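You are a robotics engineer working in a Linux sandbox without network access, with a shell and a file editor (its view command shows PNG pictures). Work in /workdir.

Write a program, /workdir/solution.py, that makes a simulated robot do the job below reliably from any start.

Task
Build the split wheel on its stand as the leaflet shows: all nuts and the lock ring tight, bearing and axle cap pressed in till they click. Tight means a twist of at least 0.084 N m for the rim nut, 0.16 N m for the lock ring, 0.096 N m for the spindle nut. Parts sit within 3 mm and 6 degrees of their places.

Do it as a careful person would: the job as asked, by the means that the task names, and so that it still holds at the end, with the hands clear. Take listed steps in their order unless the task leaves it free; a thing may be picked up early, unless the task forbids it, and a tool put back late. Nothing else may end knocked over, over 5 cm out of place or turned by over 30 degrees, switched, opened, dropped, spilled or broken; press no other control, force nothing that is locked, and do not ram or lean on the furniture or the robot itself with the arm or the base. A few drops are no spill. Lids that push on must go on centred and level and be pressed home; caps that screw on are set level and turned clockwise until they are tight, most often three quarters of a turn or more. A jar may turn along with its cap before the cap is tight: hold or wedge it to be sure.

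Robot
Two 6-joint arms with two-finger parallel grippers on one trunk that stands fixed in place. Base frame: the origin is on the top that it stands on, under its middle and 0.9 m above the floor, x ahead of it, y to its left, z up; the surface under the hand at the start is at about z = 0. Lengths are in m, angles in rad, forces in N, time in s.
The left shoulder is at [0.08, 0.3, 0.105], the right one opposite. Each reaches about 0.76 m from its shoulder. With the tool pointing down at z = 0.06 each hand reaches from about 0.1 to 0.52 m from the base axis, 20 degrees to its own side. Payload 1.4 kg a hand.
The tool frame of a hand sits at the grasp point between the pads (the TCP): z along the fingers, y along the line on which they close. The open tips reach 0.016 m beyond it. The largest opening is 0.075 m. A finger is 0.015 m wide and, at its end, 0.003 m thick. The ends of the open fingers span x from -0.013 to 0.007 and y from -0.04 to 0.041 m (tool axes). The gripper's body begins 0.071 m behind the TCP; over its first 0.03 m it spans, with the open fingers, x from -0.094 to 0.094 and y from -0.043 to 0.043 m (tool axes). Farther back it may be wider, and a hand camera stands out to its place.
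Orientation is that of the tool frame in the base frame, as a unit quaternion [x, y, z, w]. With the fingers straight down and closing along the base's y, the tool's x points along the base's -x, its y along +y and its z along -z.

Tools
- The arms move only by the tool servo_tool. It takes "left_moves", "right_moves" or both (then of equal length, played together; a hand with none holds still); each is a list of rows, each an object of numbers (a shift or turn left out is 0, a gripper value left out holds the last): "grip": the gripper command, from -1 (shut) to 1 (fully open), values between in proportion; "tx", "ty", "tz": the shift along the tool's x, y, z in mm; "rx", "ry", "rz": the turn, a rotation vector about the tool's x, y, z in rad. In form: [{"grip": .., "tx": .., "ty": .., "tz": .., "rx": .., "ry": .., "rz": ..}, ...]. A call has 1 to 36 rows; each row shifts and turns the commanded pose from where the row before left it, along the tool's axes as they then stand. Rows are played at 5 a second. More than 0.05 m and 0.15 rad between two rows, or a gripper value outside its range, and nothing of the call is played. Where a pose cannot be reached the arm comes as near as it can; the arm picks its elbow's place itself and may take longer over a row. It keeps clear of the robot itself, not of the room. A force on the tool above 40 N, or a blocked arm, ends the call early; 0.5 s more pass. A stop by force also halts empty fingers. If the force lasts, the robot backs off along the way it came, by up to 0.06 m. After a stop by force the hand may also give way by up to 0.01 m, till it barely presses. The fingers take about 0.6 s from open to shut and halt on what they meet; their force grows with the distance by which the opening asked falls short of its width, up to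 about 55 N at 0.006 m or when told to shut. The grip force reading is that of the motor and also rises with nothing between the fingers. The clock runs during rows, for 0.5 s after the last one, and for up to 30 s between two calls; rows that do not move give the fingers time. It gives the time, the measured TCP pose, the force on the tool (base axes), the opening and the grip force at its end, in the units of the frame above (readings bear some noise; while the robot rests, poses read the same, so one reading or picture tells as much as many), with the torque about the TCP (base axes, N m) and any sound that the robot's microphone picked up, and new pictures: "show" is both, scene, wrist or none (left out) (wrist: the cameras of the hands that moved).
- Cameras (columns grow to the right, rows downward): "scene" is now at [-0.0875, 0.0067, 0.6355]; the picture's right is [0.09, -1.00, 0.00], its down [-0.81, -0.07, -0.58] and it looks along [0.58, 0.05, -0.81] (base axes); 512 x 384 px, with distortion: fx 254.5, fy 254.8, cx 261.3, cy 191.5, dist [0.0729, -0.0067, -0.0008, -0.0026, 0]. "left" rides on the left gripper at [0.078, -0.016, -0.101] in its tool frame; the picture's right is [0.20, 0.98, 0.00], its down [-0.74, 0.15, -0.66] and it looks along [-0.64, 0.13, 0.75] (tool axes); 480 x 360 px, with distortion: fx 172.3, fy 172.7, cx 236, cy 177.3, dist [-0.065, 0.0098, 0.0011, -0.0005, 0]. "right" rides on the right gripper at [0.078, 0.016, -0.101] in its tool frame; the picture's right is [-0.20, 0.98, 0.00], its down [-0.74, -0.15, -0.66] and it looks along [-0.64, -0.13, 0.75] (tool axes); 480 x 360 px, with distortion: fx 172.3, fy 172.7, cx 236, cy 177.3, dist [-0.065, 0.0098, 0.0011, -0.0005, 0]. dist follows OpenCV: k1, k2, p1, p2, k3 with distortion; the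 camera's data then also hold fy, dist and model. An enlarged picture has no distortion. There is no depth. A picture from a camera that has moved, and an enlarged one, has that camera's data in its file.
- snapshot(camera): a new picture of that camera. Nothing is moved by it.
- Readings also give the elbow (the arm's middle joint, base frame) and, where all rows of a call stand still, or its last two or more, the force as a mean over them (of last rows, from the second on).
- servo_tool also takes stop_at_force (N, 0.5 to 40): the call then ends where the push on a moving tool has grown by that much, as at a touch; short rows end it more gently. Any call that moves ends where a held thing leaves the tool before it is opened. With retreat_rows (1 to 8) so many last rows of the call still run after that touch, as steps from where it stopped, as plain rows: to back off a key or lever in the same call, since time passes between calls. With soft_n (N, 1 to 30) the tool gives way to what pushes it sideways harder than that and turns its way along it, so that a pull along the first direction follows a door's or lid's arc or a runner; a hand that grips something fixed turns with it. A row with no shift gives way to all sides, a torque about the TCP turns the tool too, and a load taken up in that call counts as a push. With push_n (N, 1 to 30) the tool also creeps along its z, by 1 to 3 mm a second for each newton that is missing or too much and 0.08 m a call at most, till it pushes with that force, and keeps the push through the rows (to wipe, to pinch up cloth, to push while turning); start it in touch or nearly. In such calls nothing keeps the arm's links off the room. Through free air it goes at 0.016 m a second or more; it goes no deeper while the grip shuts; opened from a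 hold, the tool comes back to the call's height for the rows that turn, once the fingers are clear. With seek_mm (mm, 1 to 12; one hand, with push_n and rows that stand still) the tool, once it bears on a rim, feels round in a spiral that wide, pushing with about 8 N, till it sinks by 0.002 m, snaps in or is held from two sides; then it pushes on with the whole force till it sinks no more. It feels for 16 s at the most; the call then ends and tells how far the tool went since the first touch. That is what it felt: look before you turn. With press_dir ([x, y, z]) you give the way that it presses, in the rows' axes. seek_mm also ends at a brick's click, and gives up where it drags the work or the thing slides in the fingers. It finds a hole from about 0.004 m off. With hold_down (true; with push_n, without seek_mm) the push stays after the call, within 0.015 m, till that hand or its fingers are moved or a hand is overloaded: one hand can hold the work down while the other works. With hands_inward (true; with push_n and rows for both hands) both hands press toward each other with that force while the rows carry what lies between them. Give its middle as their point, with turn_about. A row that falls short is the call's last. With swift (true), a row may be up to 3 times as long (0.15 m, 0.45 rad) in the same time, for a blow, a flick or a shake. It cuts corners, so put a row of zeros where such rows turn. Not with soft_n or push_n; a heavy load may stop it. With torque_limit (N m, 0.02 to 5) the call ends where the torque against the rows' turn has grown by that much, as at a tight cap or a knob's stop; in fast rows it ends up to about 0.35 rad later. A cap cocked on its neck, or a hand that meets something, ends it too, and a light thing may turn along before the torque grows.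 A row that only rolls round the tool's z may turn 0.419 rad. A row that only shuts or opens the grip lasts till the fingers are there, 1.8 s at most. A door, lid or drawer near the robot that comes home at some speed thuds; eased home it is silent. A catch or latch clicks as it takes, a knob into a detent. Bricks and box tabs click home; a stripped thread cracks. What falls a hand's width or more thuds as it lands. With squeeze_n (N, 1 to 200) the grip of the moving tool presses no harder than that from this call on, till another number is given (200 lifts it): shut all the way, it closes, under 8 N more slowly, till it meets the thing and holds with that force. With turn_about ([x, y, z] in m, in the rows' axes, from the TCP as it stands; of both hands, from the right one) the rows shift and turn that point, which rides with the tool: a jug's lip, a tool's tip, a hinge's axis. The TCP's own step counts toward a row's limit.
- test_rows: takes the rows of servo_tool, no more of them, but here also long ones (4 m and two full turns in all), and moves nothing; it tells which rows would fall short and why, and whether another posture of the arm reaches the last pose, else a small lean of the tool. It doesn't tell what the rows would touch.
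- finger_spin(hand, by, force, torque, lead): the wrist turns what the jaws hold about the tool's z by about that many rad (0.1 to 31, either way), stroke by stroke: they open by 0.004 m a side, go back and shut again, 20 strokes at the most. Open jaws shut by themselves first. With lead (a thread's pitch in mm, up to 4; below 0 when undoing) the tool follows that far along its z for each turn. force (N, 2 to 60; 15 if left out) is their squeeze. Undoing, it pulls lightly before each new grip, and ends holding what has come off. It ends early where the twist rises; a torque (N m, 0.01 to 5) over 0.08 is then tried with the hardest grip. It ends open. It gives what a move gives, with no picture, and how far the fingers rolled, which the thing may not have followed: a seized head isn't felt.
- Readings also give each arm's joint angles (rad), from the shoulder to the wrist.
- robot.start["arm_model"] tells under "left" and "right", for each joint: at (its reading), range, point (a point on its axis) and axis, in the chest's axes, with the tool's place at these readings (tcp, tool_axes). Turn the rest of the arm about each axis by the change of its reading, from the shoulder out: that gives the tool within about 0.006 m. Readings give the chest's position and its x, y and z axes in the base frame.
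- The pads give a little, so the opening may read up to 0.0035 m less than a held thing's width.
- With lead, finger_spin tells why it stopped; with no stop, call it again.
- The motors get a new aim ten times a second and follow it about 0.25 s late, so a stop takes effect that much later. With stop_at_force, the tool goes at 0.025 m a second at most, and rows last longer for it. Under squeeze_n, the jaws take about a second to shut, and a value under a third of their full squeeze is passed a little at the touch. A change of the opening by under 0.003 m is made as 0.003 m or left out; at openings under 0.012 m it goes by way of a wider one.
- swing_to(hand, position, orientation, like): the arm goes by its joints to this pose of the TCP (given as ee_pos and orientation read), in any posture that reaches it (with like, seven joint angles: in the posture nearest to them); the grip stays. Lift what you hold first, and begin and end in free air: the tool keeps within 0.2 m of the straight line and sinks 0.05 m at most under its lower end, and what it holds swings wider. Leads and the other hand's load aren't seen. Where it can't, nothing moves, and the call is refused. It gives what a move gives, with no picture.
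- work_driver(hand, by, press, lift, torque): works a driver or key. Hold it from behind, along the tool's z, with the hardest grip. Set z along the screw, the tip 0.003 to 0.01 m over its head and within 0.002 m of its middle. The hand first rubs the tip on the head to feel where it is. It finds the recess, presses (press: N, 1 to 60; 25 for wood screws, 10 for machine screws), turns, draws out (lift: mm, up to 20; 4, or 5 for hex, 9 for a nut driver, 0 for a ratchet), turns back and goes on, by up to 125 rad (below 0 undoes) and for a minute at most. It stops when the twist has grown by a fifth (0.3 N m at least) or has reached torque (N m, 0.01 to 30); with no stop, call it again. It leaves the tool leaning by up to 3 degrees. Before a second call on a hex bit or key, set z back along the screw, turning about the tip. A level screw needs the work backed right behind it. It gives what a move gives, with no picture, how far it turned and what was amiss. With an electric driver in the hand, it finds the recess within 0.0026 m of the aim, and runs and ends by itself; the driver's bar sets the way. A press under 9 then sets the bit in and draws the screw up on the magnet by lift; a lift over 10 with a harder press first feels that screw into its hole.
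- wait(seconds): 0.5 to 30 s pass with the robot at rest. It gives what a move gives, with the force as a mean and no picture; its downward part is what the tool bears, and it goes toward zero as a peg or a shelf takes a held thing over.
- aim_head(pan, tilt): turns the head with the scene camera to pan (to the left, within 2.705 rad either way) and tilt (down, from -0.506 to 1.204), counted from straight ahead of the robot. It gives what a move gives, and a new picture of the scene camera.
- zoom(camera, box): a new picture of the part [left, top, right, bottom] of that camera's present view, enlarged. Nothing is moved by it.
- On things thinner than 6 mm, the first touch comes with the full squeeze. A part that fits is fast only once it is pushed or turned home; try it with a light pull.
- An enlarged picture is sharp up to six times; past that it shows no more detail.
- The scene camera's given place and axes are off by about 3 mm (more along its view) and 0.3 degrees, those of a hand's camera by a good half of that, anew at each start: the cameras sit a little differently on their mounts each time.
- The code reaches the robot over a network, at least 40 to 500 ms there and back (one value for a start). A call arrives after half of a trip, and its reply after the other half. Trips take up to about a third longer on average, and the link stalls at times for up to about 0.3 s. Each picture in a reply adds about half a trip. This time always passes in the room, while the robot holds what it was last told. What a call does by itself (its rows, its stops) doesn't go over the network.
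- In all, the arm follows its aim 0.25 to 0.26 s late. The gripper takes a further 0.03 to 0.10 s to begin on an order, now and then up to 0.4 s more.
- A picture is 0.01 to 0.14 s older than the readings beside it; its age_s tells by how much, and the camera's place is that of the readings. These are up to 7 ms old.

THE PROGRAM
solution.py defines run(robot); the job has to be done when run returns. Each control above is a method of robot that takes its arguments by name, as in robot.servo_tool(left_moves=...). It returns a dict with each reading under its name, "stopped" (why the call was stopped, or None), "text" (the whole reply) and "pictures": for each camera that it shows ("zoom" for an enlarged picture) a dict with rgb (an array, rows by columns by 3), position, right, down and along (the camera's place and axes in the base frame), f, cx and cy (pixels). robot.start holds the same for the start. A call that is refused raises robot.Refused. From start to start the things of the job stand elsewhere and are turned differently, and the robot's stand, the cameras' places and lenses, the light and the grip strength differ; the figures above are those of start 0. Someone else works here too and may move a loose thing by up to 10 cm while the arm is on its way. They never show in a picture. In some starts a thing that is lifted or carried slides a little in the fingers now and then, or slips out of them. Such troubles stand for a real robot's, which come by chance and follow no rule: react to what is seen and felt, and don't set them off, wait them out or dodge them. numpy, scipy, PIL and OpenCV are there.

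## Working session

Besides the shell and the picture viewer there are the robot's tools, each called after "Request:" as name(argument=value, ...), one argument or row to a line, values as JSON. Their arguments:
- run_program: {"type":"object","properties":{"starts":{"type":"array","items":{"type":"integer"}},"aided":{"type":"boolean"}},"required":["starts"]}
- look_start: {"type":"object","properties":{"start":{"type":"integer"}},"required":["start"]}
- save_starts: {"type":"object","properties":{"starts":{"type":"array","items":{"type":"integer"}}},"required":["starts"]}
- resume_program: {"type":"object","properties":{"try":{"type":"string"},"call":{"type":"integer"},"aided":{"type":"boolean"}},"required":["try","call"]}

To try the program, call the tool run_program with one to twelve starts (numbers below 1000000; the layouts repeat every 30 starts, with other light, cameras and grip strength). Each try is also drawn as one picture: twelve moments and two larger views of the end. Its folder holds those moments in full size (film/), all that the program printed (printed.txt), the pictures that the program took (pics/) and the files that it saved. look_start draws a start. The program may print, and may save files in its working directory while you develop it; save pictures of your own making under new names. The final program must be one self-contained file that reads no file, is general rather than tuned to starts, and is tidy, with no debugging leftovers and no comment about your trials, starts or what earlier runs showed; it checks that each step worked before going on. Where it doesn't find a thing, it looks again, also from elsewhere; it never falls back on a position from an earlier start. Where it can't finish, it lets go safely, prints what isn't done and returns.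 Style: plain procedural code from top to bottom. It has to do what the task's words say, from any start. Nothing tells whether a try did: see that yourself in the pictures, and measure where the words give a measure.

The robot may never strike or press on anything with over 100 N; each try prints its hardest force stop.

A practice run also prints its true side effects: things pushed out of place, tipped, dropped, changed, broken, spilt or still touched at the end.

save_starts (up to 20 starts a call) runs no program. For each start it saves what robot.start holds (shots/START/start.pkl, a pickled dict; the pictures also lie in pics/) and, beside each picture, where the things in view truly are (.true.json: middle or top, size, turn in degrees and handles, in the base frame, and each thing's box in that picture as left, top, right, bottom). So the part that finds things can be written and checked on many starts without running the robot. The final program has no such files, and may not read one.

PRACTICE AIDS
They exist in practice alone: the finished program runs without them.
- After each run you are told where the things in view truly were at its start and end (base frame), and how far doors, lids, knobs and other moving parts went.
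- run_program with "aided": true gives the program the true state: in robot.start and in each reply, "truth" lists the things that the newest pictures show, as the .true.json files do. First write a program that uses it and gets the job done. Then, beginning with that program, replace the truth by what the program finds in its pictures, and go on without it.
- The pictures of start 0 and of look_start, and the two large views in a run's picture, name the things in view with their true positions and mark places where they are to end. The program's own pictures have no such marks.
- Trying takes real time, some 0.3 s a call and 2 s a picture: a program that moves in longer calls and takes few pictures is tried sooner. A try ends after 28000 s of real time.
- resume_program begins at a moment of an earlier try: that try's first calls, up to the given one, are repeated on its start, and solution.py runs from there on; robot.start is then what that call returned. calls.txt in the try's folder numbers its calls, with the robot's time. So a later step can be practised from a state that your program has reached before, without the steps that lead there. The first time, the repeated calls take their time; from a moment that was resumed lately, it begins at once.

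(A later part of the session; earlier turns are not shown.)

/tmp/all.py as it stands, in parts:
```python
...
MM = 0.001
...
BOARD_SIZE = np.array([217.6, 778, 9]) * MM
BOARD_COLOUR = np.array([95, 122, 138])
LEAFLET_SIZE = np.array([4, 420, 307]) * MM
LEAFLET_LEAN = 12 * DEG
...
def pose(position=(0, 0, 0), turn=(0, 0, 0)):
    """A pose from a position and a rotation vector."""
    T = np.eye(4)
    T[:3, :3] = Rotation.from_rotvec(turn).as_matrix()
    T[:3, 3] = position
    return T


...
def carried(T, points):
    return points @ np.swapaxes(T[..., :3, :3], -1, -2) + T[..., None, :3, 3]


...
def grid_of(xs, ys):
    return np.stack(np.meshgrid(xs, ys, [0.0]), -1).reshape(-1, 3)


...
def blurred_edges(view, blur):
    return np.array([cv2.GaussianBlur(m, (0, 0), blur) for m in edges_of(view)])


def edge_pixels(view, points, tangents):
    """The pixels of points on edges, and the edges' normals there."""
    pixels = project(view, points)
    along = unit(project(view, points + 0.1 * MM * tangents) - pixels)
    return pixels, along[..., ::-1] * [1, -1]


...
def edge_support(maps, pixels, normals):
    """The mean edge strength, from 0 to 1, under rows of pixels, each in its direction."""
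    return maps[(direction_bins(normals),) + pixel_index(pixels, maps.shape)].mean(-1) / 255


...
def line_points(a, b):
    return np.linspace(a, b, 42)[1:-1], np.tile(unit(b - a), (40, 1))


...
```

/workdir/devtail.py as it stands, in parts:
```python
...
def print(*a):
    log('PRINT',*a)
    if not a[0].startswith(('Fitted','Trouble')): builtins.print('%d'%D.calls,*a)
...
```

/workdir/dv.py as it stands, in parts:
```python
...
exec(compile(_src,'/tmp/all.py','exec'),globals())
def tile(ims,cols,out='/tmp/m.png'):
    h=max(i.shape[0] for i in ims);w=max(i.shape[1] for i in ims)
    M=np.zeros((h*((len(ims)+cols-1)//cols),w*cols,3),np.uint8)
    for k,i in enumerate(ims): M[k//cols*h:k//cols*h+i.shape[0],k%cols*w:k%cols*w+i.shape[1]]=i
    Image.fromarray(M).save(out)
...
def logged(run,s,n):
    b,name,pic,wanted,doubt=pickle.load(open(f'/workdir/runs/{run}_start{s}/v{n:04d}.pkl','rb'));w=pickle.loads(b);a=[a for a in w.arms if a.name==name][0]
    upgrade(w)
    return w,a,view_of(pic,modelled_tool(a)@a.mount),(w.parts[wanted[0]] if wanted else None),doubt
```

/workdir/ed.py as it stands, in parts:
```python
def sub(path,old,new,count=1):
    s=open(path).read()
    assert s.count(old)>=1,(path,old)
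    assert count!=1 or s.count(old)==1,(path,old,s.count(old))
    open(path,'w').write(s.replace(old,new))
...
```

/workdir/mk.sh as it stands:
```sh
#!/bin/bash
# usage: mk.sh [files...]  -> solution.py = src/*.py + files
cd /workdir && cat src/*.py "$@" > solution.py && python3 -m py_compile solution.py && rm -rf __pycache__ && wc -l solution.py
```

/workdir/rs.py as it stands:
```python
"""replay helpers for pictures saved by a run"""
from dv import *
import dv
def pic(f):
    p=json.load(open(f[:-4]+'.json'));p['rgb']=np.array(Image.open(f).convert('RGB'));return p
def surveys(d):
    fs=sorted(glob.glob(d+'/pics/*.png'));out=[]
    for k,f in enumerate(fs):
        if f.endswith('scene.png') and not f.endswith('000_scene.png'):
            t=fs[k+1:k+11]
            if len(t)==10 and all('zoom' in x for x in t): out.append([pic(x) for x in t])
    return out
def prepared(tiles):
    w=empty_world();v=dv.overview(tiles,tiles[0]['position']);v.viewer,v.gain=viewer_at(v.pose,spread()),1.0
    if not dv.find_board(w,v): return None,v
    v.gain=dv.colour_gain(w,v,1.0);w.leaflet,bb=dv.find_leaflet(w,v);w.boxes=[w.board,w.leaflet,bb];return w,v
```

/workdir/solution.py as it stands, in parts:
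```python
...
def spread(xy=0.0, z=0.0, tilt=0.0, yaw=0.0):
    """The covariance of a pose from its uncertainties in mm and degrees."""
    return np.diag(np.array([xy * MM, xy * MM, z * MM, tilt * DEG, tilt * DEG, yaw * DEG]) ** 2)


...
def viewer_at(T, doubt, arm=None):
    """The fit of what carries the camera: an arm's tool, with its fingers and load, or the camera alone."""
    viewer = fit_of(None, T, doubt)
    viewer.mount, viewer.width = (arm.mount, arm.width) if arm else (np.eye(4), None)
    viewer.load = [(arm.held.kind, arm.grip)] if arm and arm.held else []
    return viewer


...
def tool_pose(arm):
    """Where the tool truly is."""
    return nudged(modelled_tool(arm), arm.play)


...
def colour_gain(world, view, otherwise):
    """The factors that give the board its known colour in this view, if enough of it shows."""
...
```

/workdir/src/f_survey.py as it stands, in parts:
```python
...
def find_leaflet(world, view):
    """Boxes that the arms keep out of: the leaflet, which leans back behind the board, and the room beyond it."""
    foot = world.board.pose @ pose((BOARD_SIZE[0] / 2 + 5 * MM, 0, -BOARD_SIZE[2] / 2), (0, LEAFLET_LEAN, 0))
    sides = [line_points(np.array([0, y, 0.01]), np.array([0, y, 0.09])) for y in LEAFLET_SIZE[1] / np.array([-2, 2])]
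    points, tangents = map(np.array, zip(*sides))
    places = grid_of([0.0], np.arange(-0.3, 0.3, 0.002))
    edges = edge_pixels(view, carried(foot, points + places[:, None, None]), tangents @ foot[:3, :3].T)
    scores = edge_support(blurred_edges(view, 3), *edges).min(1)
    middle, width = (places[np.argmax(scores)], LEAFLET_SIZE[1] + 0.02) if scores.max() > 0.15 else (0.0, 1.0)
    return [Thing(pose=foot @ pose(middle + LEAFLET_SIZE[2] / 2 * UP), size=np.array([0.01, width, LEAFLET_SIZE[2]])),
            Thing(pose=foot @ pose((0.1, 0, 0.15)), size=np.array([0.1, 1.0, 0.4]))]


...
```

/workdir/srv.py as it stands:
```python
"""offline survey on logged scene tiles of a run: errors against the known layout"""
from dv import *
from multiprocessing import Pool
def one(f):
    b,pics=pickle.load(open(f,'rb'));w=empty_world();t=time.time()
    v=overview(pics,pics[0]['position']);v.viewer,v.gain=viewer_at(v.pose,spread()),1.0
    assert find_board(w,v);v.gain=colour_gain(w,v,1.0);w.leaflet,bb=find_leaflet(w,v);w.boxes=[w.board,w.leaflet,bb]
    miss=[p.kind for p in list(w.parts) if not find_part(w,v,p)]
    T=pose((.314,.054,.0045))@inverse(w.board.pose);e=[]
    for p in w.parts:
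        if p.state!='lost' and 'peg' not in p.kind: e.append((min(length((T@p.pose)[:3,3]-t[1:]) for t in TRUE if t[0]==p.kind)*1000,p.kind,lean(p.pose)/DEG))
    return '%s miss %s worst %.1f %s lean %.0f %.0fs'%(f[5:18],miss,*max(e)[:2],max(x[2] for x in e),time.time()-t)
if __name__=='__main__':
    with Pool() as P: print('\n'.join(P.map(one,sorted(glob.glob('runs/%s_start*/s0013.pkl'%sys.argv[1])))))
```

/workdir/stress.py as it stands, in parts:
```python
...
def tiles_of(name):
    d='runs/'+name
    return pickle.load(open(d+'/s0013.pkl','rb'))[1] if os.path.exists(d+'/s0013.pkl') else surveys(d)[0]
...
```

```bash
cd /workdir && export OMP_NUM_THREADS=1 OPENBLAS_NUM_THREADS=1 && cat mock.py && cat > t2.py <<'E'
from stress import *
def leaf(world,view):
    foot = world.board.pose @ pose((BOARD_SIZE[0] / 2 + 5 * MM, 0, -BOARD_SIZE[2] / 2), (0, LEAFLET_LEAN, 0))
    sides = [line_points(np.array([0, y, 0.01]), np.array([0, y, 0.09])) for y in LEAFLET_SIZE[1] / np.array([-2, 2])]
    points, tangents = map(np.array, zip(*sides))
    places = grid_of([0.0], np.arange(-0.3, 0.3, 0.002))
    edges = edge_pixels(view, carried(foot, points + places[:, None, None]), tangents @ foot[:3, :3].T)
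    s = edge_support(blurred_edges(view, 3), *edges);m=s.min(1);k=np.argmax(m);far=np.abs(places[:,1]-places[k,1])>0.012
    return 'at %.0f sides %s other %.3f'%(places[k,1]*1000,s[k],m[far].max())
for case in ['018_start%d'%s for s in (20,21,22,23,24,25,26,27,28,29,44,47)]+['018_start20:0.97:1.07:195','018_start22:0.97:1.07:195','018_start22:1.65:1.45:100','018_start22:1.0:1.1:95','018_start24:0.97:1.07:195','018_start24:1.0:1.1:95','018_start44:0.97:1.07:195']:
    name,*want=case.split(':');tiles=tiles_of(name)
    if want:
        w,v=prepared(tiles);now=BOARD_COLOUR/v.gain;br,gr,g=map(float,want);g=g or now[1]
        k=np.array([g/gr,g,g/gr*br])/now
        tiles=[dict(p,rgb=np.uint8(np.clip(p['rgb']*k,0,255))) for p in tiles]
    w,v=prepared(tiles);print(case,leaf(w,v),flush=True)
Image.fromarray(v.rgb).save('/tmp/m.png')
E
python3 t2.py
```

```text
"""offline smoke test: ideal arm, logged survey, no hand vision. usage: mock.py START [code]"""
import sys,os,pickle,time
import numpy as np
src=open('/workdir/solution.py').read()
G={'__name__':'sol'};exec(compile(src,'/workdir/solution.py','exec'),G);globals().update({k:v for k,v in G.items() if not k.startswith('__') and k!='print'})
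S=int(sys.argv[1]);os.makedirs('/tmp/mock%d'%S,exist_ok=True);os.chdir('/tmp/mock%d'%S);open('log.txt','w').close()
start=pickle.load(open('/workdir/shots/%d/start.pkl'%S,'rb'))
lens,tiles,_=pickle.load(open('/workdir/runs/010_start%d/survey.pkl'%(S%12),'rb'))
M=Thing(near=None,turned=0.0,world=None)
class Robot:
    Refused=RuntimeError
    def __init__(s):
        s.start=start;s.arms={n:make_arm(start,n) for n in('left','right')};s.t=0;s.state=dict(start)
    def reply(s,text='',stopped=None,**k): return dict(s.state,time=s.t,stopped=stopped,text=text,**k)
    def servo_tool(s,**k):
        text='';stopped=None
        for n,a in s.arms.items():
            rows=k.get(n+'_moves')
            if not rows: continue
            assert 1<=len(rows)<=36
            twist=0
            for r in rows:
                t=np.array([r.get(x,0) for x in('tx','ty','tz')])*MM;w=np.array([r.get(x,0) for x in('rx','ry','rz')]);m=3 if k.get('swift') else 1
                assert np.linalg.norm(t)<=0.05*m and np.linalg.norm(w)<=0.15*m,(t,w)
                a.aim=a.aim@pose(t,w)
                if 'grip' in r: a.width=(r['grip']+1)/2*OPENING
                if a.width==0 and M.near and M.near.state=='placed' and 'nut' in M.near.kind+'nut'*('lock' in M.near.kind):
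                    M.near.mock=getattr(M.near,'mock',0)+w[2]
                    lim={'rim nut':36,'spindle nut':38.5,'lock ring':22}[M.near.kind]
                    if M.near.mock>lim: twist=(M.near.mock-lim)*2
                    if 'torque_limit' in k and twist>k['torque_limit']: stopped='torque';break
            q,room=joints_for(a,a.aim)
            if room[0]<-0.005: G['log']('MOCK out of reach',room,a.aim[:3,3])
            s.t+=0.8+0.2*len(rows);q7=np.zeros(7);q7[JOINTS]=q[0]
            w=a.width
            if w==0 and M.near: w=(GRASPS[M.near.kind]['across']-1.5)*MM
            if M.near and M.near.state=='placed' and M.near.kind in('hub bearing','axle cap') and a.aim[2,3]<M.near.pose[2,3]+height_of(M.near.kind)+7*MM: text='heard: snap'
            s.state.update({n+'_ee_pos':a.aim[:3,3].tolist(),n+'_orientation':Rotation.from_matrix(a.aim[:3,:3]).as_quat().tolist(),n+'_joint angles':q7.tolist(),n+'_grip_width':w,n+'_torque':[0,0,twist]})
        return s.reply(text,stopped)
    def aim_head(s,**k): s.tiles=iter(tiles*2);return s.reply(pictures=dict(scene=lens))
    def wait(s,**k): return s.reply()
    def zoom(s,**k): s.t+=.3;return dict(pictures={'zoom':next(s.tiles)},text='')
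def look(world,arm,part=None,doubt=None,about=None,least=100):
    if part: M.near=part
    world.robot._r.t+=0.8;G['D'].calls+=1
    tool=viewer_at(modelled_tool(arm),tool_doubt(arm,arm.q),arm);tool.left=spread(.3,.5,.1,.1);learn_tool(arm,tool,0)
    cam=tool_pose(arm)@arm.mount;pts=[] if about is None else [about]
    if part: pts.append(box_about(part.pose,radius_of(part.kind)+.014,height_of(part.kind)))
    if arm.held: pts.append(box_about(held_pose(arm),radius_of(arm.held.kind)+.004,height_of(arm.held.kind)))
    b=zoom_box(arm.lens,cam,np.vstack(pts),least);k=480/(b[2]-b[0])
    v=Thing(pose=cam,f=arm.lens['f']*k,centre=(np.array([arm.lens['cx'],arm.lens['cy']])-b[:2])*k,rgb=np.zeros((360,480,0)))
    fits=[fit_of(p.kind,p.pose,p.doubt) for p in standing(world)];trace_edges(v,viewer_at(tool_pose(arm),spread(),arm),fits,[])
    mine=[f for f,p in zip(fits,standing(world)) if p is part]
    G['log']('look n=%d'%sum(f.count for f in fits),'part %s n=%d shown %.2f'%(part.kind,mine[0].count,mine[0].shown) if mine else '')
    return Thing(seen=bool(part),placed=True)
G['look']=look;G['colour_gain']=lambda w,v,o,f=colour_gain:f(w,v,o) if hasattr(v,'rgb') else o;G['calibrate_mount']=lambda w,a:True
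if len(sys.argv)>2: exec(sys.argv[2],G)
t=time.time();r=Robot();G['run'](r);print('sim time',r.t,'cpu',time.time()-t)
018_start20 at -24 sides [0.18 0.26] other 0.053
018_start21 at -24 sides [0.16 0.23] other 0.055
018_start22 at -24 sides [0.17 0.22] other 0.060
018_start23 at -24 sides [0.17 0.21] other 0.057
018_start24 at -24 sides [0.17 0.23] other 0.056
018_start25 at -24 sides [0.21 0.22] other 0.051
018_start26 at -24 sides [0.18 0.23] other 0.058
018_start27 at -24 sides [0.18 0.21] other 0.052
018_start28 at -24 sides [0.2  0.24] other 0.057
018_start29 at -24 sides [0.18 0.24] other 0.047
018_start44 at -24 sides [0.18 0.23] other 0.054
018_start47 at -24 sides [0.2  0.23] other 0.073
018_start20:0.97:1.07:195 at -24 sides [0.12 0.25] other 0.053
018_start22:0.97:1.07:195 at -24 sides [0.13 0.21] other 0.067
018_start22:1.65:1.45:100 at -24 sides [0.14 0.21] other 0.051
018_start22:1.0:1.1:95 at -24 sides [0.14 0.21] other 0.050
018_start24:0.97:1.07:195 at -24 sides [0.13 0.21] other 0.056
018_start24:1.0:1.1:95 at -24 sides [0.15 0.21] other 0.055
018_start44:0.97:1.07:195 at -24 sides [0.11 0.26] other 0.054
```

View /tmp/m.png

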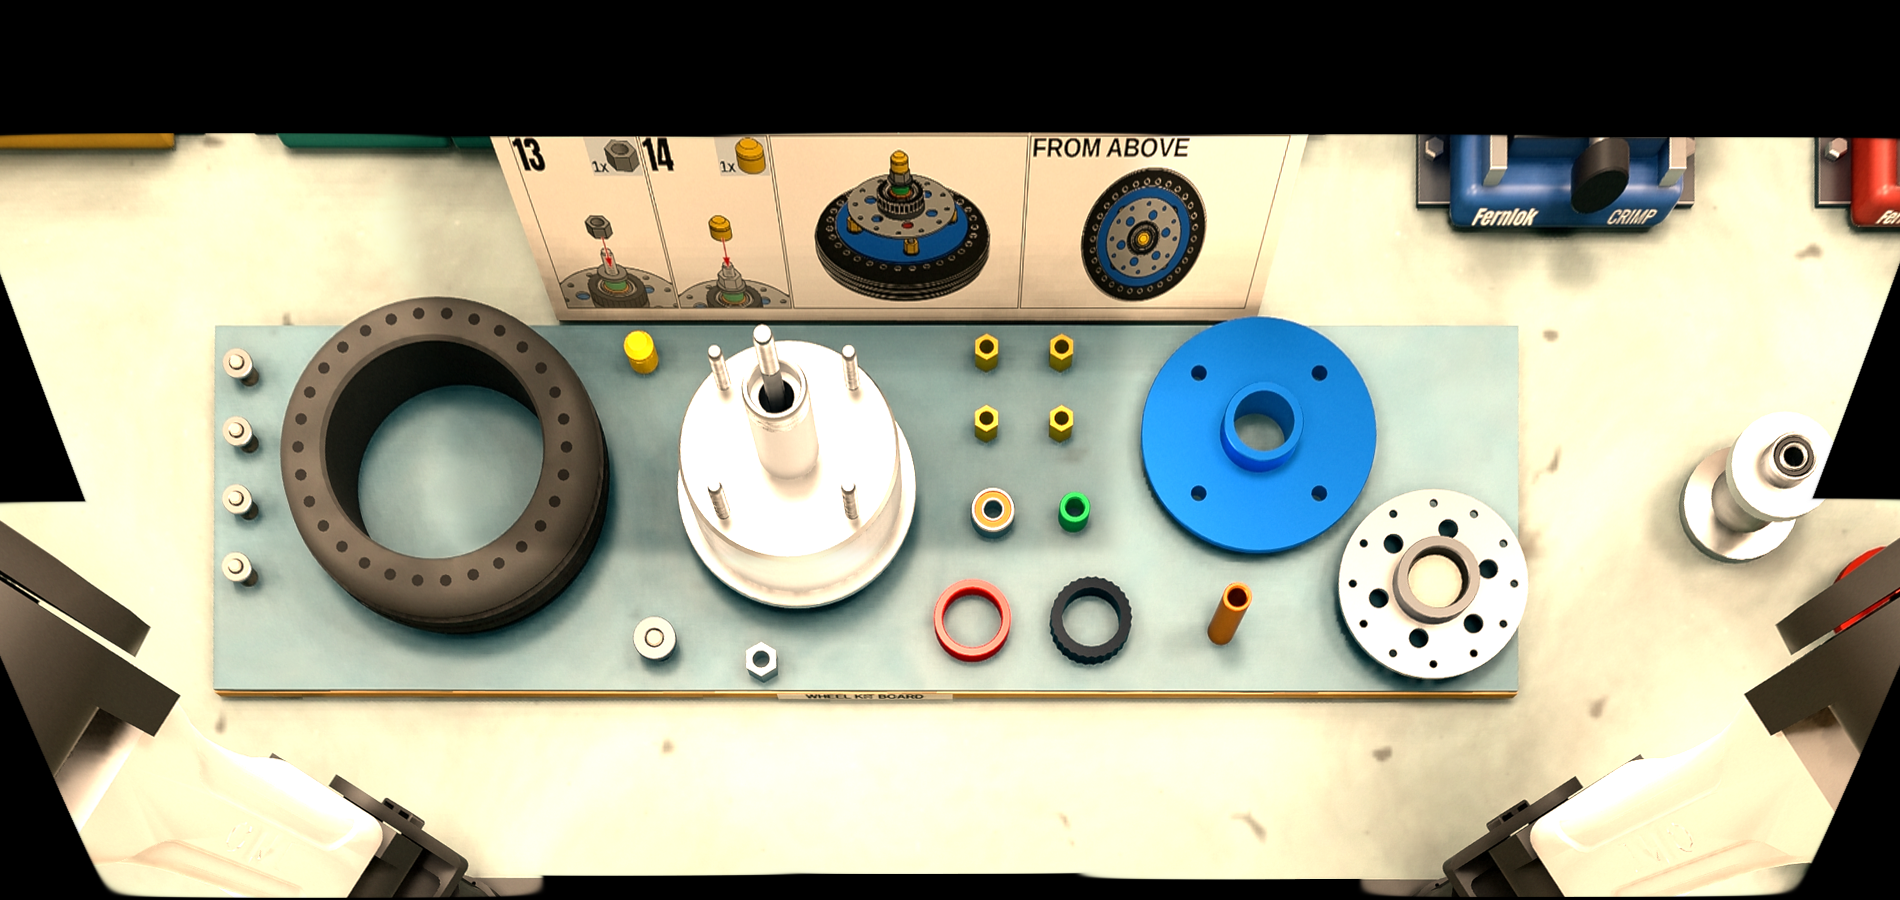

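```bash
cd /workdir && export OMP_NUM_THREADS=1 OPENBLAS_NUM_THREADS=1 && python3 - <<'E'
exec(open('ed.py').read())
sub(F,"if scores.max() > 0.15 else","if scores.max() > 0.1 else")
E
./mk.sh devtail.py; python3 mock.py 3 2>&1 | tail -5; grep -c RESULT /tmp/mock3/log.txt; cat src/h_work.py
```

```text
2385 solution.py
end 595 1208.5999999999947
sim time 1208.5999999999947 cpu 102.02292537689209
20


# ---------------------------------------------------------------- getting ready and searching

def look_from_afar(world, arm, point, turn=0.0):
    """Looks about a point from a safe distance, with the wrist rolled by about that much. Returns the view."""
    sight = unit(TIP * UP - arm.mount[:3, 3])
    ways = np.array([(yaw, pitch * DEG, far) for yaw in YAWS for pitch in (0, 12, 24) for far in (0.11, 0.15)])
    poses = np.array([pointing_down(point, yaw, pitch) @ pose(-TIP * UP - far * sight) for yaw, pitch, far in ways])
    q, room = joints_for(arm, poses)
    usable = (room > 0.08) & (clearance(world, arm, q, arm.width) > 29 * MM)
    if not usable.any():
        raise Setback("there is no place to look from")
    costs = np.abs(q[:, 5] - turn) + ways @ [0, 0.5, 5]
    travel(world, arm, poses[np.argmin(np.where(usable, costs, np.inf))])
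    view = look(world, arm, about=box_about(pose(point - 20 * MM * UP), 85 * MM, 30 * MM))
    view.gain = arm.gain = colour_gain(world, view, arm.gain)
    return view


def call_up(world, arm):
    """Makes this arm the one at work: parks the other, and calibrates this one if that is still to do."""
    for other in world.arms:
        if other is not arm:
            park(world, other)
    world.arm, turns, good_looks = arm, [0.5, -0.5, 0, 1.1, -1.1], 0
    while not arm.calibrated:
        if not turns:
            raise Setback(f"the {arm.name} hand can't find its bearings")
        arm.mount_known = arm.mount_known or calibrate_mount(world, arm)
        good_looks += look_from_afar(world, arm, world.hub.pose[:3, 3] + 50 * MM * UP, turns.pop(0)).placed
        arm.calibrated = good_looks >= 2


def approach(world, arm, target, work, opening):
    """Takes an empty hand to a pose near its work, with a look from afar first where the arm is not well known."""
    call_up(world, arm)
    q = joints_for(arm, target)[0][0]
    if np.trace(tool_doubt(arm, q)[:3, :3]) > (4.5 * MM) ** 2:
        look_from_afar(world, arm, work[:3, 3], q[5])
    travel(world, arm, target, opening)


def search_views(world, part):
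    """Yields views in which a lost part may show: from where the hand is, from the head, then from all round.

    Where an earlier search for it ended in a mistake, the outlooks that it did not come to are taken first.
    """
    last = world.hub.pose[:3, 3] if part.pose is None else part.pose[:3, 3]
    if part.pose is not None and part.searched[-1:] != ["hand"] and not world.arm.parked:
        part.searched.append("hand")
        under = np.r_[last[:2], floor_under(world, last[None])]
        yield look(world, world.arm, about=box_about(pose(under), radius_of(part.kind) + 45 * MM, 20 * MM))
    round_the_wheel = [(0, 0, 0.05), (0.08, 0.08, 0), (0.08, -0.08, 0), (-0.09, 0, 0)]
    along_the_board = [(0, y, 0) for y in (0.16, -0.16, 0.3, -0.3)]
    points = sorted(world.hub.pose[:3, 3] + (round_the_wheel + along_the_board), key=lambda point: length(point - last))
    outlooks = ["head"] + [(*point, turn) for point in points for turn in (1.3, -1.3)]
    for outlook in sorted(outlooks, key=part.searched.count):
        part.searched.append(outlook)
        if outlook == "head":
            yield scene_view(world, 0)
        else:
            call_up(world, nearest_arm(world, outlook[:3]))
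            yield look_from_afar(world, world.arm, np.array(outlook[:3]), outlook[3])


def locate(world, part, place):
    """Looks for a lost part, also on its place, on its way down to it and on its pegs. Returns whether it was found."""
    nests = [raised(place.pose, height) for height in [place.rest, *place.gates]]
    nests += [raised(p.pose, shoulder_for(part.kind)) for p in world.parts if p.kind == SHAPES[part.kind].get("peg")]
    return any(find_part(world, view, part, nests) for view in search_views(world, part))


def see(world, arm, part, doubt, least=100):
    """Looks at a part, which counts as lost if it does not show."""
    if not look(world, arm, part, doubt, least=least).seen:
        part.state, part.misses = "lost", part.misses + [part.pose]
        raise Setback("it is not where it was")


def is_at(arm, T, tolerance):
    """Whether the tool is at the pose, within so many mm along its axes."""
    miss = difference(T, tool_pose(arm))
    return (np.abs(miss[:3] @ T[:3, :3]) < np.array(tolerance) * MM).all() and length(miss[3:]) < 4 * DEG


def home_in(world, arm, part, doubt, target, tolerance):
    """Moves the empty hand till a look at the part shows it at the pose target()."""
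    for attempt in range(4):
        if part.state == "loose":
            see(world, arm, part, doubt)
        else:
            look(world, arm, part, doubt)
        if is_at(arm, target(), tolerance) or attempt == 3:
            return
        trim(arm)
        move(world, arm, target(), run_up=(tool_pose(arm) - target())[2, 3] < 8 * MM)


# ---------------------------------------------------------------- picking and placing

def take(world, part, plan):
    """Picks the part up as planned."""
    arm, kind, planned, hover = plan.arm, part.kind, part.pose, hover_height(part)
    above, askew = raised(planned @ plan.grasp, hover), is_askew(planned)
    approach(world, arm, above, planned, opening_for(kind, 14))
    see(world, arm, part, doubt_of(part, 3, 0.3 + askew, 3 * askew, 6), least=160)
    if length((part.pose - planned)[:3, 3]) > 8 * MM:
        raise Setback("it has been moved")
    trim(arm)
    move(world, arm, part.pose @ plan.grasp)
    home_in(world, arm, part, doubt_of(part, 0.7, 0.2, askew, 2), lambda: part.pose @ plan.grasp, (2, 2.5, 1.5))
    if plan.feels:
        follow(world, arm, eased(arm.aim, raised(arm.aim, -3 * MM), 2 * MM))
    play(world, arm, [arm.aim], 0, squeeze_n=GRASPS[kind].get("squeeze", 200))
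    if not -4 * MM < arm.width - GRASPS[kind]["across"] * MM < 2.5 * MM:
        part.state = "lost"
        raise Setback("the fingers did not get hold of it")
    grip = inverse(plan.grasp)
    arm.grip = arm.anchor = nudged(grip, difference(inverse(tool_pose(arm)) @ part.pose, grip) * [1, 0, 1, 0, 1, 0])
    arm.held, part.state, part.misses, part.searched = part, "held", [], []
    move(world, arm, raised(tool_pose(arm), hover + 5 * MM), 6 * MM)
    trim(arm)
    height = held_pose(arm)[2, 3] - tool_pose(arm)[2, 3]
    look(world, arm)
    if plan.feels:
        correct_height(arm, tool_pose(arm)[2, 3] + height)


def let_go(world, arm, state, T):
    """Opens the fingers, so that the part comes to lie at the pose, and lifts them clear of it."""
    part, opening = arm.held, max(opening_for(arm.held.kind, 7), arm.width + 7 * MM)
    arm.held, arm.lead, part.state, part.pose = None, np.zeros(6), state, T
    part.doubt = doubt_of(part, 0.35, 0.3, 0.2, 1)
    move(world, arm, tool_pose(arm), opening=opening)
    if arm.width < opening - 3 * MM:
        play(world, arm, [arm.aim], opening)
    withdraw(world, arm)


def set_down(world, arm):
    """Stands the held part on a free spot of the board."""
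    rest = plan_rest(world, arm)
    travel(world, arm, raised(rest, 25 * MM) @ inverse(arm.grip))
    for height in (8 * MM, -1.5 * MM):
        look(world, arm, least=160)
        trim(arm)
        move(world, arm, raised(rest, height) @ inverse(arm.grip), 4 * MM)
    let_go(world, arm, "loose", pose(np.r_[held_pose(arm)[:2, 3], BOARD_SIZE[2]], heading(rest) * UP))


def nudge(world, part, plan):
    """Pushes a part that the fingers can't get round into the open. It then has to be found again."""
    arm, planned, scrape = plan.arm, part.pose, 2.5 * MM * (height_of(part.kind) < 6 * MM)

    def start():
        return pose((part.pose - planned)[:3, 3] - scrape * UP) @ plan.start

    approach(world, arm, start() @ DRAWN_BACK, planned, 0)
    home_in(world, arm, part, doubt_of(part, 2, 0.3, 0, 6), lambda: start() @ DRAWN_BACK, (2, 2, 2))
    trim(arm)
    try:
        move(world, arm, start(), 5 * MM)
        move(world, arm, pose(plan.shift) @ start(), 5 * MM)
    finally:
        part.pose, part.state, part.searched = pose(plan.shift) @ part.pose, "lost", []
        move(world, arm, tool_pose(arm) @ DRAWN_BACK)


def turn_from(T, place):
    """How far a part in this pose is turned from how the leaflet shows it, where that matters."""
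    return wrapped(heading(T) - heading(place.pose), place.period) * (place.period > YAW_STEP)


def held_target(arm, place, height):
    """Where the held part is to be, this high over its place, with the tool turned as little as can be."""
    T = held_pose(arm)
    return raised(place.pose, height) @ about_z(heading(T) - heading(place.pose) - turn_from(T, place))


def miss_at(world, arm, place, height):
    """Looks at the held part over its place, and returns the step that would bring it to that height there."""
    beneath = box_about(raised(place.pose, height - 15 * MM), max(radius_of(place.kind), 20 * MM), 15 * MM)
    look(world, arm, about=beneath)
    return difference(held_target(arm, place, height), held_pose(arm))


def line_up(world, arm, place, height, tolerance):
    """Brings the held part over its place in free air, looking till it is there."""
    for attempt in range(5):
        miss, allowed = miss_at(world, arm, place, height), tolerance * (1 + attempt / 4)
        trim(arm)
        if attempt == 4 or (length(miss[:2]) < allowed and abs(miss[2]) < 2.5 * MM and length(miss[3:]) < 40 * allowed):
            return
        move(world, arm, held_target(arm, place, height) @ inverse(arm.grip), run_up=miss[2] > -8 * MM)


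def feel_round(world, arm, shift, radius):
    """Shifts the command and leads it round in a spiral, twisting the held part to and fro."""
    aims = []
    for k in range(1, 21):
        size, angle = radius * min(k / 10, 1, (20 - k) / 2), k * np.pi / 4
        step = shift * min(k / 3, 1) + size * np.r_[np.cos(angle), np.sin(angle), 0, 0, 0, 15 * np.sin(angle / 2)]
        aims.append(nudged(arm.aim @ arm.grip, step) @ inverse(arm.grip))
    follow(world, arm, aims)


def has_sunk(arm, miss, slack):
    """Whether the held part, which misses its aim by this step, is on the axis and within the slack of its height.

    Its distance from the camera is taken from where the line of sight passes that axis.
    """
    sight = sight_to_load(arm)
    left = miss[:3] - sight * (miss[:2] @ sight[:2]) / (sight[:2] @ sight[:2] + 0.15)
    return -left[2] < slack and length(left[:2]) < 2.5 * MM


def sink_to(world, arm, place, height, slack, radii):
    """Lowers the held part to a height, feeling for the way where it catches. Returns whether it came near enough."""
    move(world, arm, held_target(arm, place, height) @ inverse(arm.grip), 5 * MM)
    for radius in radii:
        miss = miss_at(world, arm, place, height)
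        if has_sunk(arm, miss, slack):
            return True
        feel_round(world, arm, np.r_[miss[:2], np.clip(-miss[2] - 4.5 * MM, -1.5 * MM, 3 * MM), miss[3:]], radius * MM)
    return has_sunk(arm, miss_at(world, arm, place, height), slack)


def thread_on(world, arm, place, gate):
    """Takes the held part down through a tight entry."""
    for attempt in range(4):
        line_up(world, arm, place, gate + 3.5 * MM, 0.8 * MM)
        if sink_to(world, arm, place, gate - 7 * MM, 3.7 * MM, [4 + attempt]):
            return
        correct_height(arm, place.pose[2, 3] + gate)
        move(world, arm, held_target(arm, place, gate + 9 * MM) @ inverse(arm.grip))
    raise Setback("it does not go on")


def deliver(world, arm, place):
    """Carries the held part to the wheel and lets it go on its place; a nut is first given a short turn."""
    place.clicks = world.clicks
    travel(world, arm, raised(plan_goal(world, arm, place), place.rise) @ inverse(arm.grip))
    if place.rise > place.gates[0] + 10 * MM:
        line_up(world, arm, place, place.rise, 2 * MM)
    for gate in place.gates:
        thread_on(world, arm, place, gate)
    height, slack = (place.drop, 4 * MM) if place.drop else (place.rest - 2.5 * MM, 5 * MM)
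    if place.gates[-1] - height > 9.5 * MM and not sink_to(world, arm, place, height, slack, [2.5, 4]):
        raise Setback("it does not go down to its place")
    if place.first_turn:
        start = raised(tool_pose(arm), -1.5 * MM)
        swing(world, arm, start, place, -place.first_turn, 0.14, torque_limit=place.twist)
    let_go(world, arm, "placed", held_target(arm, place, place.rest))


def sits(part, place):
    """Whether the part lies on its place, though it may still have to be screwed or pressed home."""
    off = (part.pose - place.pose)[:3, 3]
    return (length(off[:2]) < 2.5 * MM and -2.5 * MM < off[2] < place.rest + 2.5 * MM
            and max(lean(part.pose), abs(turn_from(part.pose, place))) < 5 * DEG)
```

```bash
cd /workdir && export OMP_NUM_THREADS=1 OPENBLAS_NUM_THREADS=1 && python3 srv.py 016; python3 srv.py 014; ls *.py
```

```text
016_start30/s miss [] worst 0.6 disc spacer lean 0 17s
016_start31/s miss [] worst 0.5 axle spacer lean 0 14s
016_start32/s miss [] worst 0.7 wide washer lean 0 17s
016_start33/s miss [] worst 0.6 disc spacer lean 0 12s
016_start34/s miss [] worst 1.1 wide washer lean 0 12s
016_start35/s miss [] worst 1.0 hub lean 0 12s
016_start36/s miss [] worst 0.4 wide washer lean 0 13s
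016_start37/s miss [] worst 0.4 disc spacer lean 0 13s
016_start38/s miss [] worst 0.5 wide washer lean 0 13s
016_start39/s miss [] worst 0.5 wide washer lean 0 14s
016_start40/s miss [] worst 1.0 wide washer lean 0 13s
016_start41/s miss [] worst 0.5 spacer tube lean 0 16s
014_start0/s0 miss [] worst 0.6 wide washer lean 0 16s
014_start1/s0 miss [] worst 0.6 disc spacer lean 0 17s
014_start10/s miss [] worst 0.5 wide washer lean 0 22s
014_start11/s miss [] worst 0.4 wide washer lean 0 21s
014_start2/s0 miss [] worst 1.0 wide washer lean 0 19s
014_start3/s0 miss [] worst 1.1 wide washer lean 0 19s
014_start4/s0 miss [] worst 0.5 wide washer lean 0 15s
014_start5/s0 miss [] worst 0.4 wide washer lean 0 20s
014_start6/s0 miss [] worst 0.4 brake rotor lean 0 15s
014_start7/s0 miss [] worst 0.5 wide washer lean 0 17s
014_start8/s0 miss [] worst 0.4 wide washer lean 0 20s
014_start9/s0 miss [] worst 0.5 wide washer lean 0 16s
an.py
ba.py
col.py
cov.py
cov2.py
dev.py
devtail.py
dv.py
ed.py
exp1.py
exp2.py
exp3.py
exp4.py
exp5.py
exp6.py
exp7.py
final_v1.py
fnd.py
kin.py
mock.py
mont.py
rs.py
solution.py
srv.py
stress.py
t1.py
t2.py
trk.py
tw.py
```

```bash
cd /workdir && export OMP_NUM_THREADS=1 OPENBLAS_NUM_THREADS=1 && cat > t3.py <<'E'
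from dv import *
O={};exec(open('final_v1.py').read(),O)
for s in (30,31,34,36,40):
    fs=sorted(glob.glob(f'runs/016_start{s}/v*.pkl'));rows=[]
    for f in fs[:4]+fs[4::9]:
        n=int(f[-8:-4]);w,a,v,p,d=logged('016',s,n);v.viewer=viewer_at(tool_pose(a),spread(),a);v.pose=v.viewer.pose@a.mount
        new,old=colour_gain(w,v,None),O['colour_gain'](w,v,None)
        if new is not None: c=BOARD_COLOUR/new;o=BOARD_COLOUR/old if old is not None else np.full(3,np.nan);rows.append('%s%d:%.2f/%.2f,%d/%.0f'%(a.name[0],n,c[2]/c[0],o[2]/o[0],c[1],o[1]))
    print(s,' '.join(rows),flush=True)
E
python3 t3.py; ./mk.sh; awk 'length>120' solution.py | wc -l; diff final_v1.py solution.py; grep -n -i "start [0-9]\|trial\|debug\|earlier run\|open(" solution.py
```

```text
30 l16:1.38/1.36,154/153 l18:1.33/1.33,139/137 l48:1.30/1.31,192/191 l66:1.39/1.37,175/172 l83:1.13/1.29,249/223 l310:1.28/1.29,176/176 l523:1.01/nan,256/nan l585:1.25/1.25,216/217 l646:1.26/1.26,180/180
31 l16:1.20/1.20,92/90 l18:1.15/1.12,102/93 l46:1.16/1.16,103/104 l66:2.43/2.55,141/131 l83:1.10/1.11,148/140 l483:1.12/1.12,148/145 r612:1.13/1.13,141/142
34 l16:1.54/1.54,122/127 l18:1.51/1.48,137/139 l46:1.56/1.18,120/71 l66:11.52/5.03,75/83 l82:1.20/1.20,216/216 l497:1.30/1.30,194/194
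36 l16:1.54/1.55,104/105 l18:1.47/1.45,127/128 l46:1.48/1.48,132/131 l65:1.45/1.54,130/124 l82:1.41/1.43,166/164 l363:1.41/1.41,122/122 l479:1.53/1.49,105/103 r577:1.31/1.31,145/145
40 l16:1.33/1.33,111/110 l18:1.29/1.31,129/122 l46:0.86/1.26,55/122 l66:2.00/2.01,166/164 l82:1.19/1.20,183/184 l484:1.26/1.26,158/158 l569:1.30/1.30,139/139 r609:1.43/1.42,114/107 l673:1.29/1.31,122/95
2264 solution.py
0
1250c1250
<     middle, width = (places[np.argmax(scores)], LEAFLET_SIZE[1] + 0.02) if scores.max() > 0.15 else (0.0, 1.0)
---
>     middle, width = (places[np.argmax(scores)], LEAFLET_SIZE[1] + 0.02) if scores.max() > 0.1 else (0.0, 1.0)
1256c1256,1259
<     """The factors that give the board its known colour in this view, if enough of it shows."""
---
>     """The factors that give the board its known colour in this view, if enough of it shows.
> 
>     Whatever the light, the board is what most spots on it show: parts are less blue than that, or much more.
>     """
1262,1263c1265,1269
<     samples = samples[samples[:, 2] > samples[:, 0] * 1.1]
<     return np.float32(BOARD_COLOUR / (np.median(samples, 0) + 1)) if len(samples) > 25 else otherwise
---
>     if len(samples) < 40:
>         return otherwise
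>     blueness = np.log((samples[:, 2] + 5) / (samples[:, 0] + 5))
>     samples = samples[np.abs(blueness - np.sort(blueness)[int(0.6 * len(blueness))]) < 0.15]
>     return np.float32(BOARD_COLOUR / (np.median(samples, 0) + 1))
1267c1273,1276
<     """For each pixel, from 0 to 1, how like the part's colour it is. Out of the glare, that is deeper."""
---
>     """For each pixel, from 0 to 1, how like the part's colour it is.
> 
>     Out of the glare, that colour is deeper. An overexposed channel may be brighter than it reads.
>     """
1271a1281,1283
>         burnt = tones > np.sqrt(245)
>         glare = burnt.any(2)
>         rgb[glare] = np.where(burnt[glare], own * (rgb[glare] / own).max(1, keepdims=True), rgb[glare])
```

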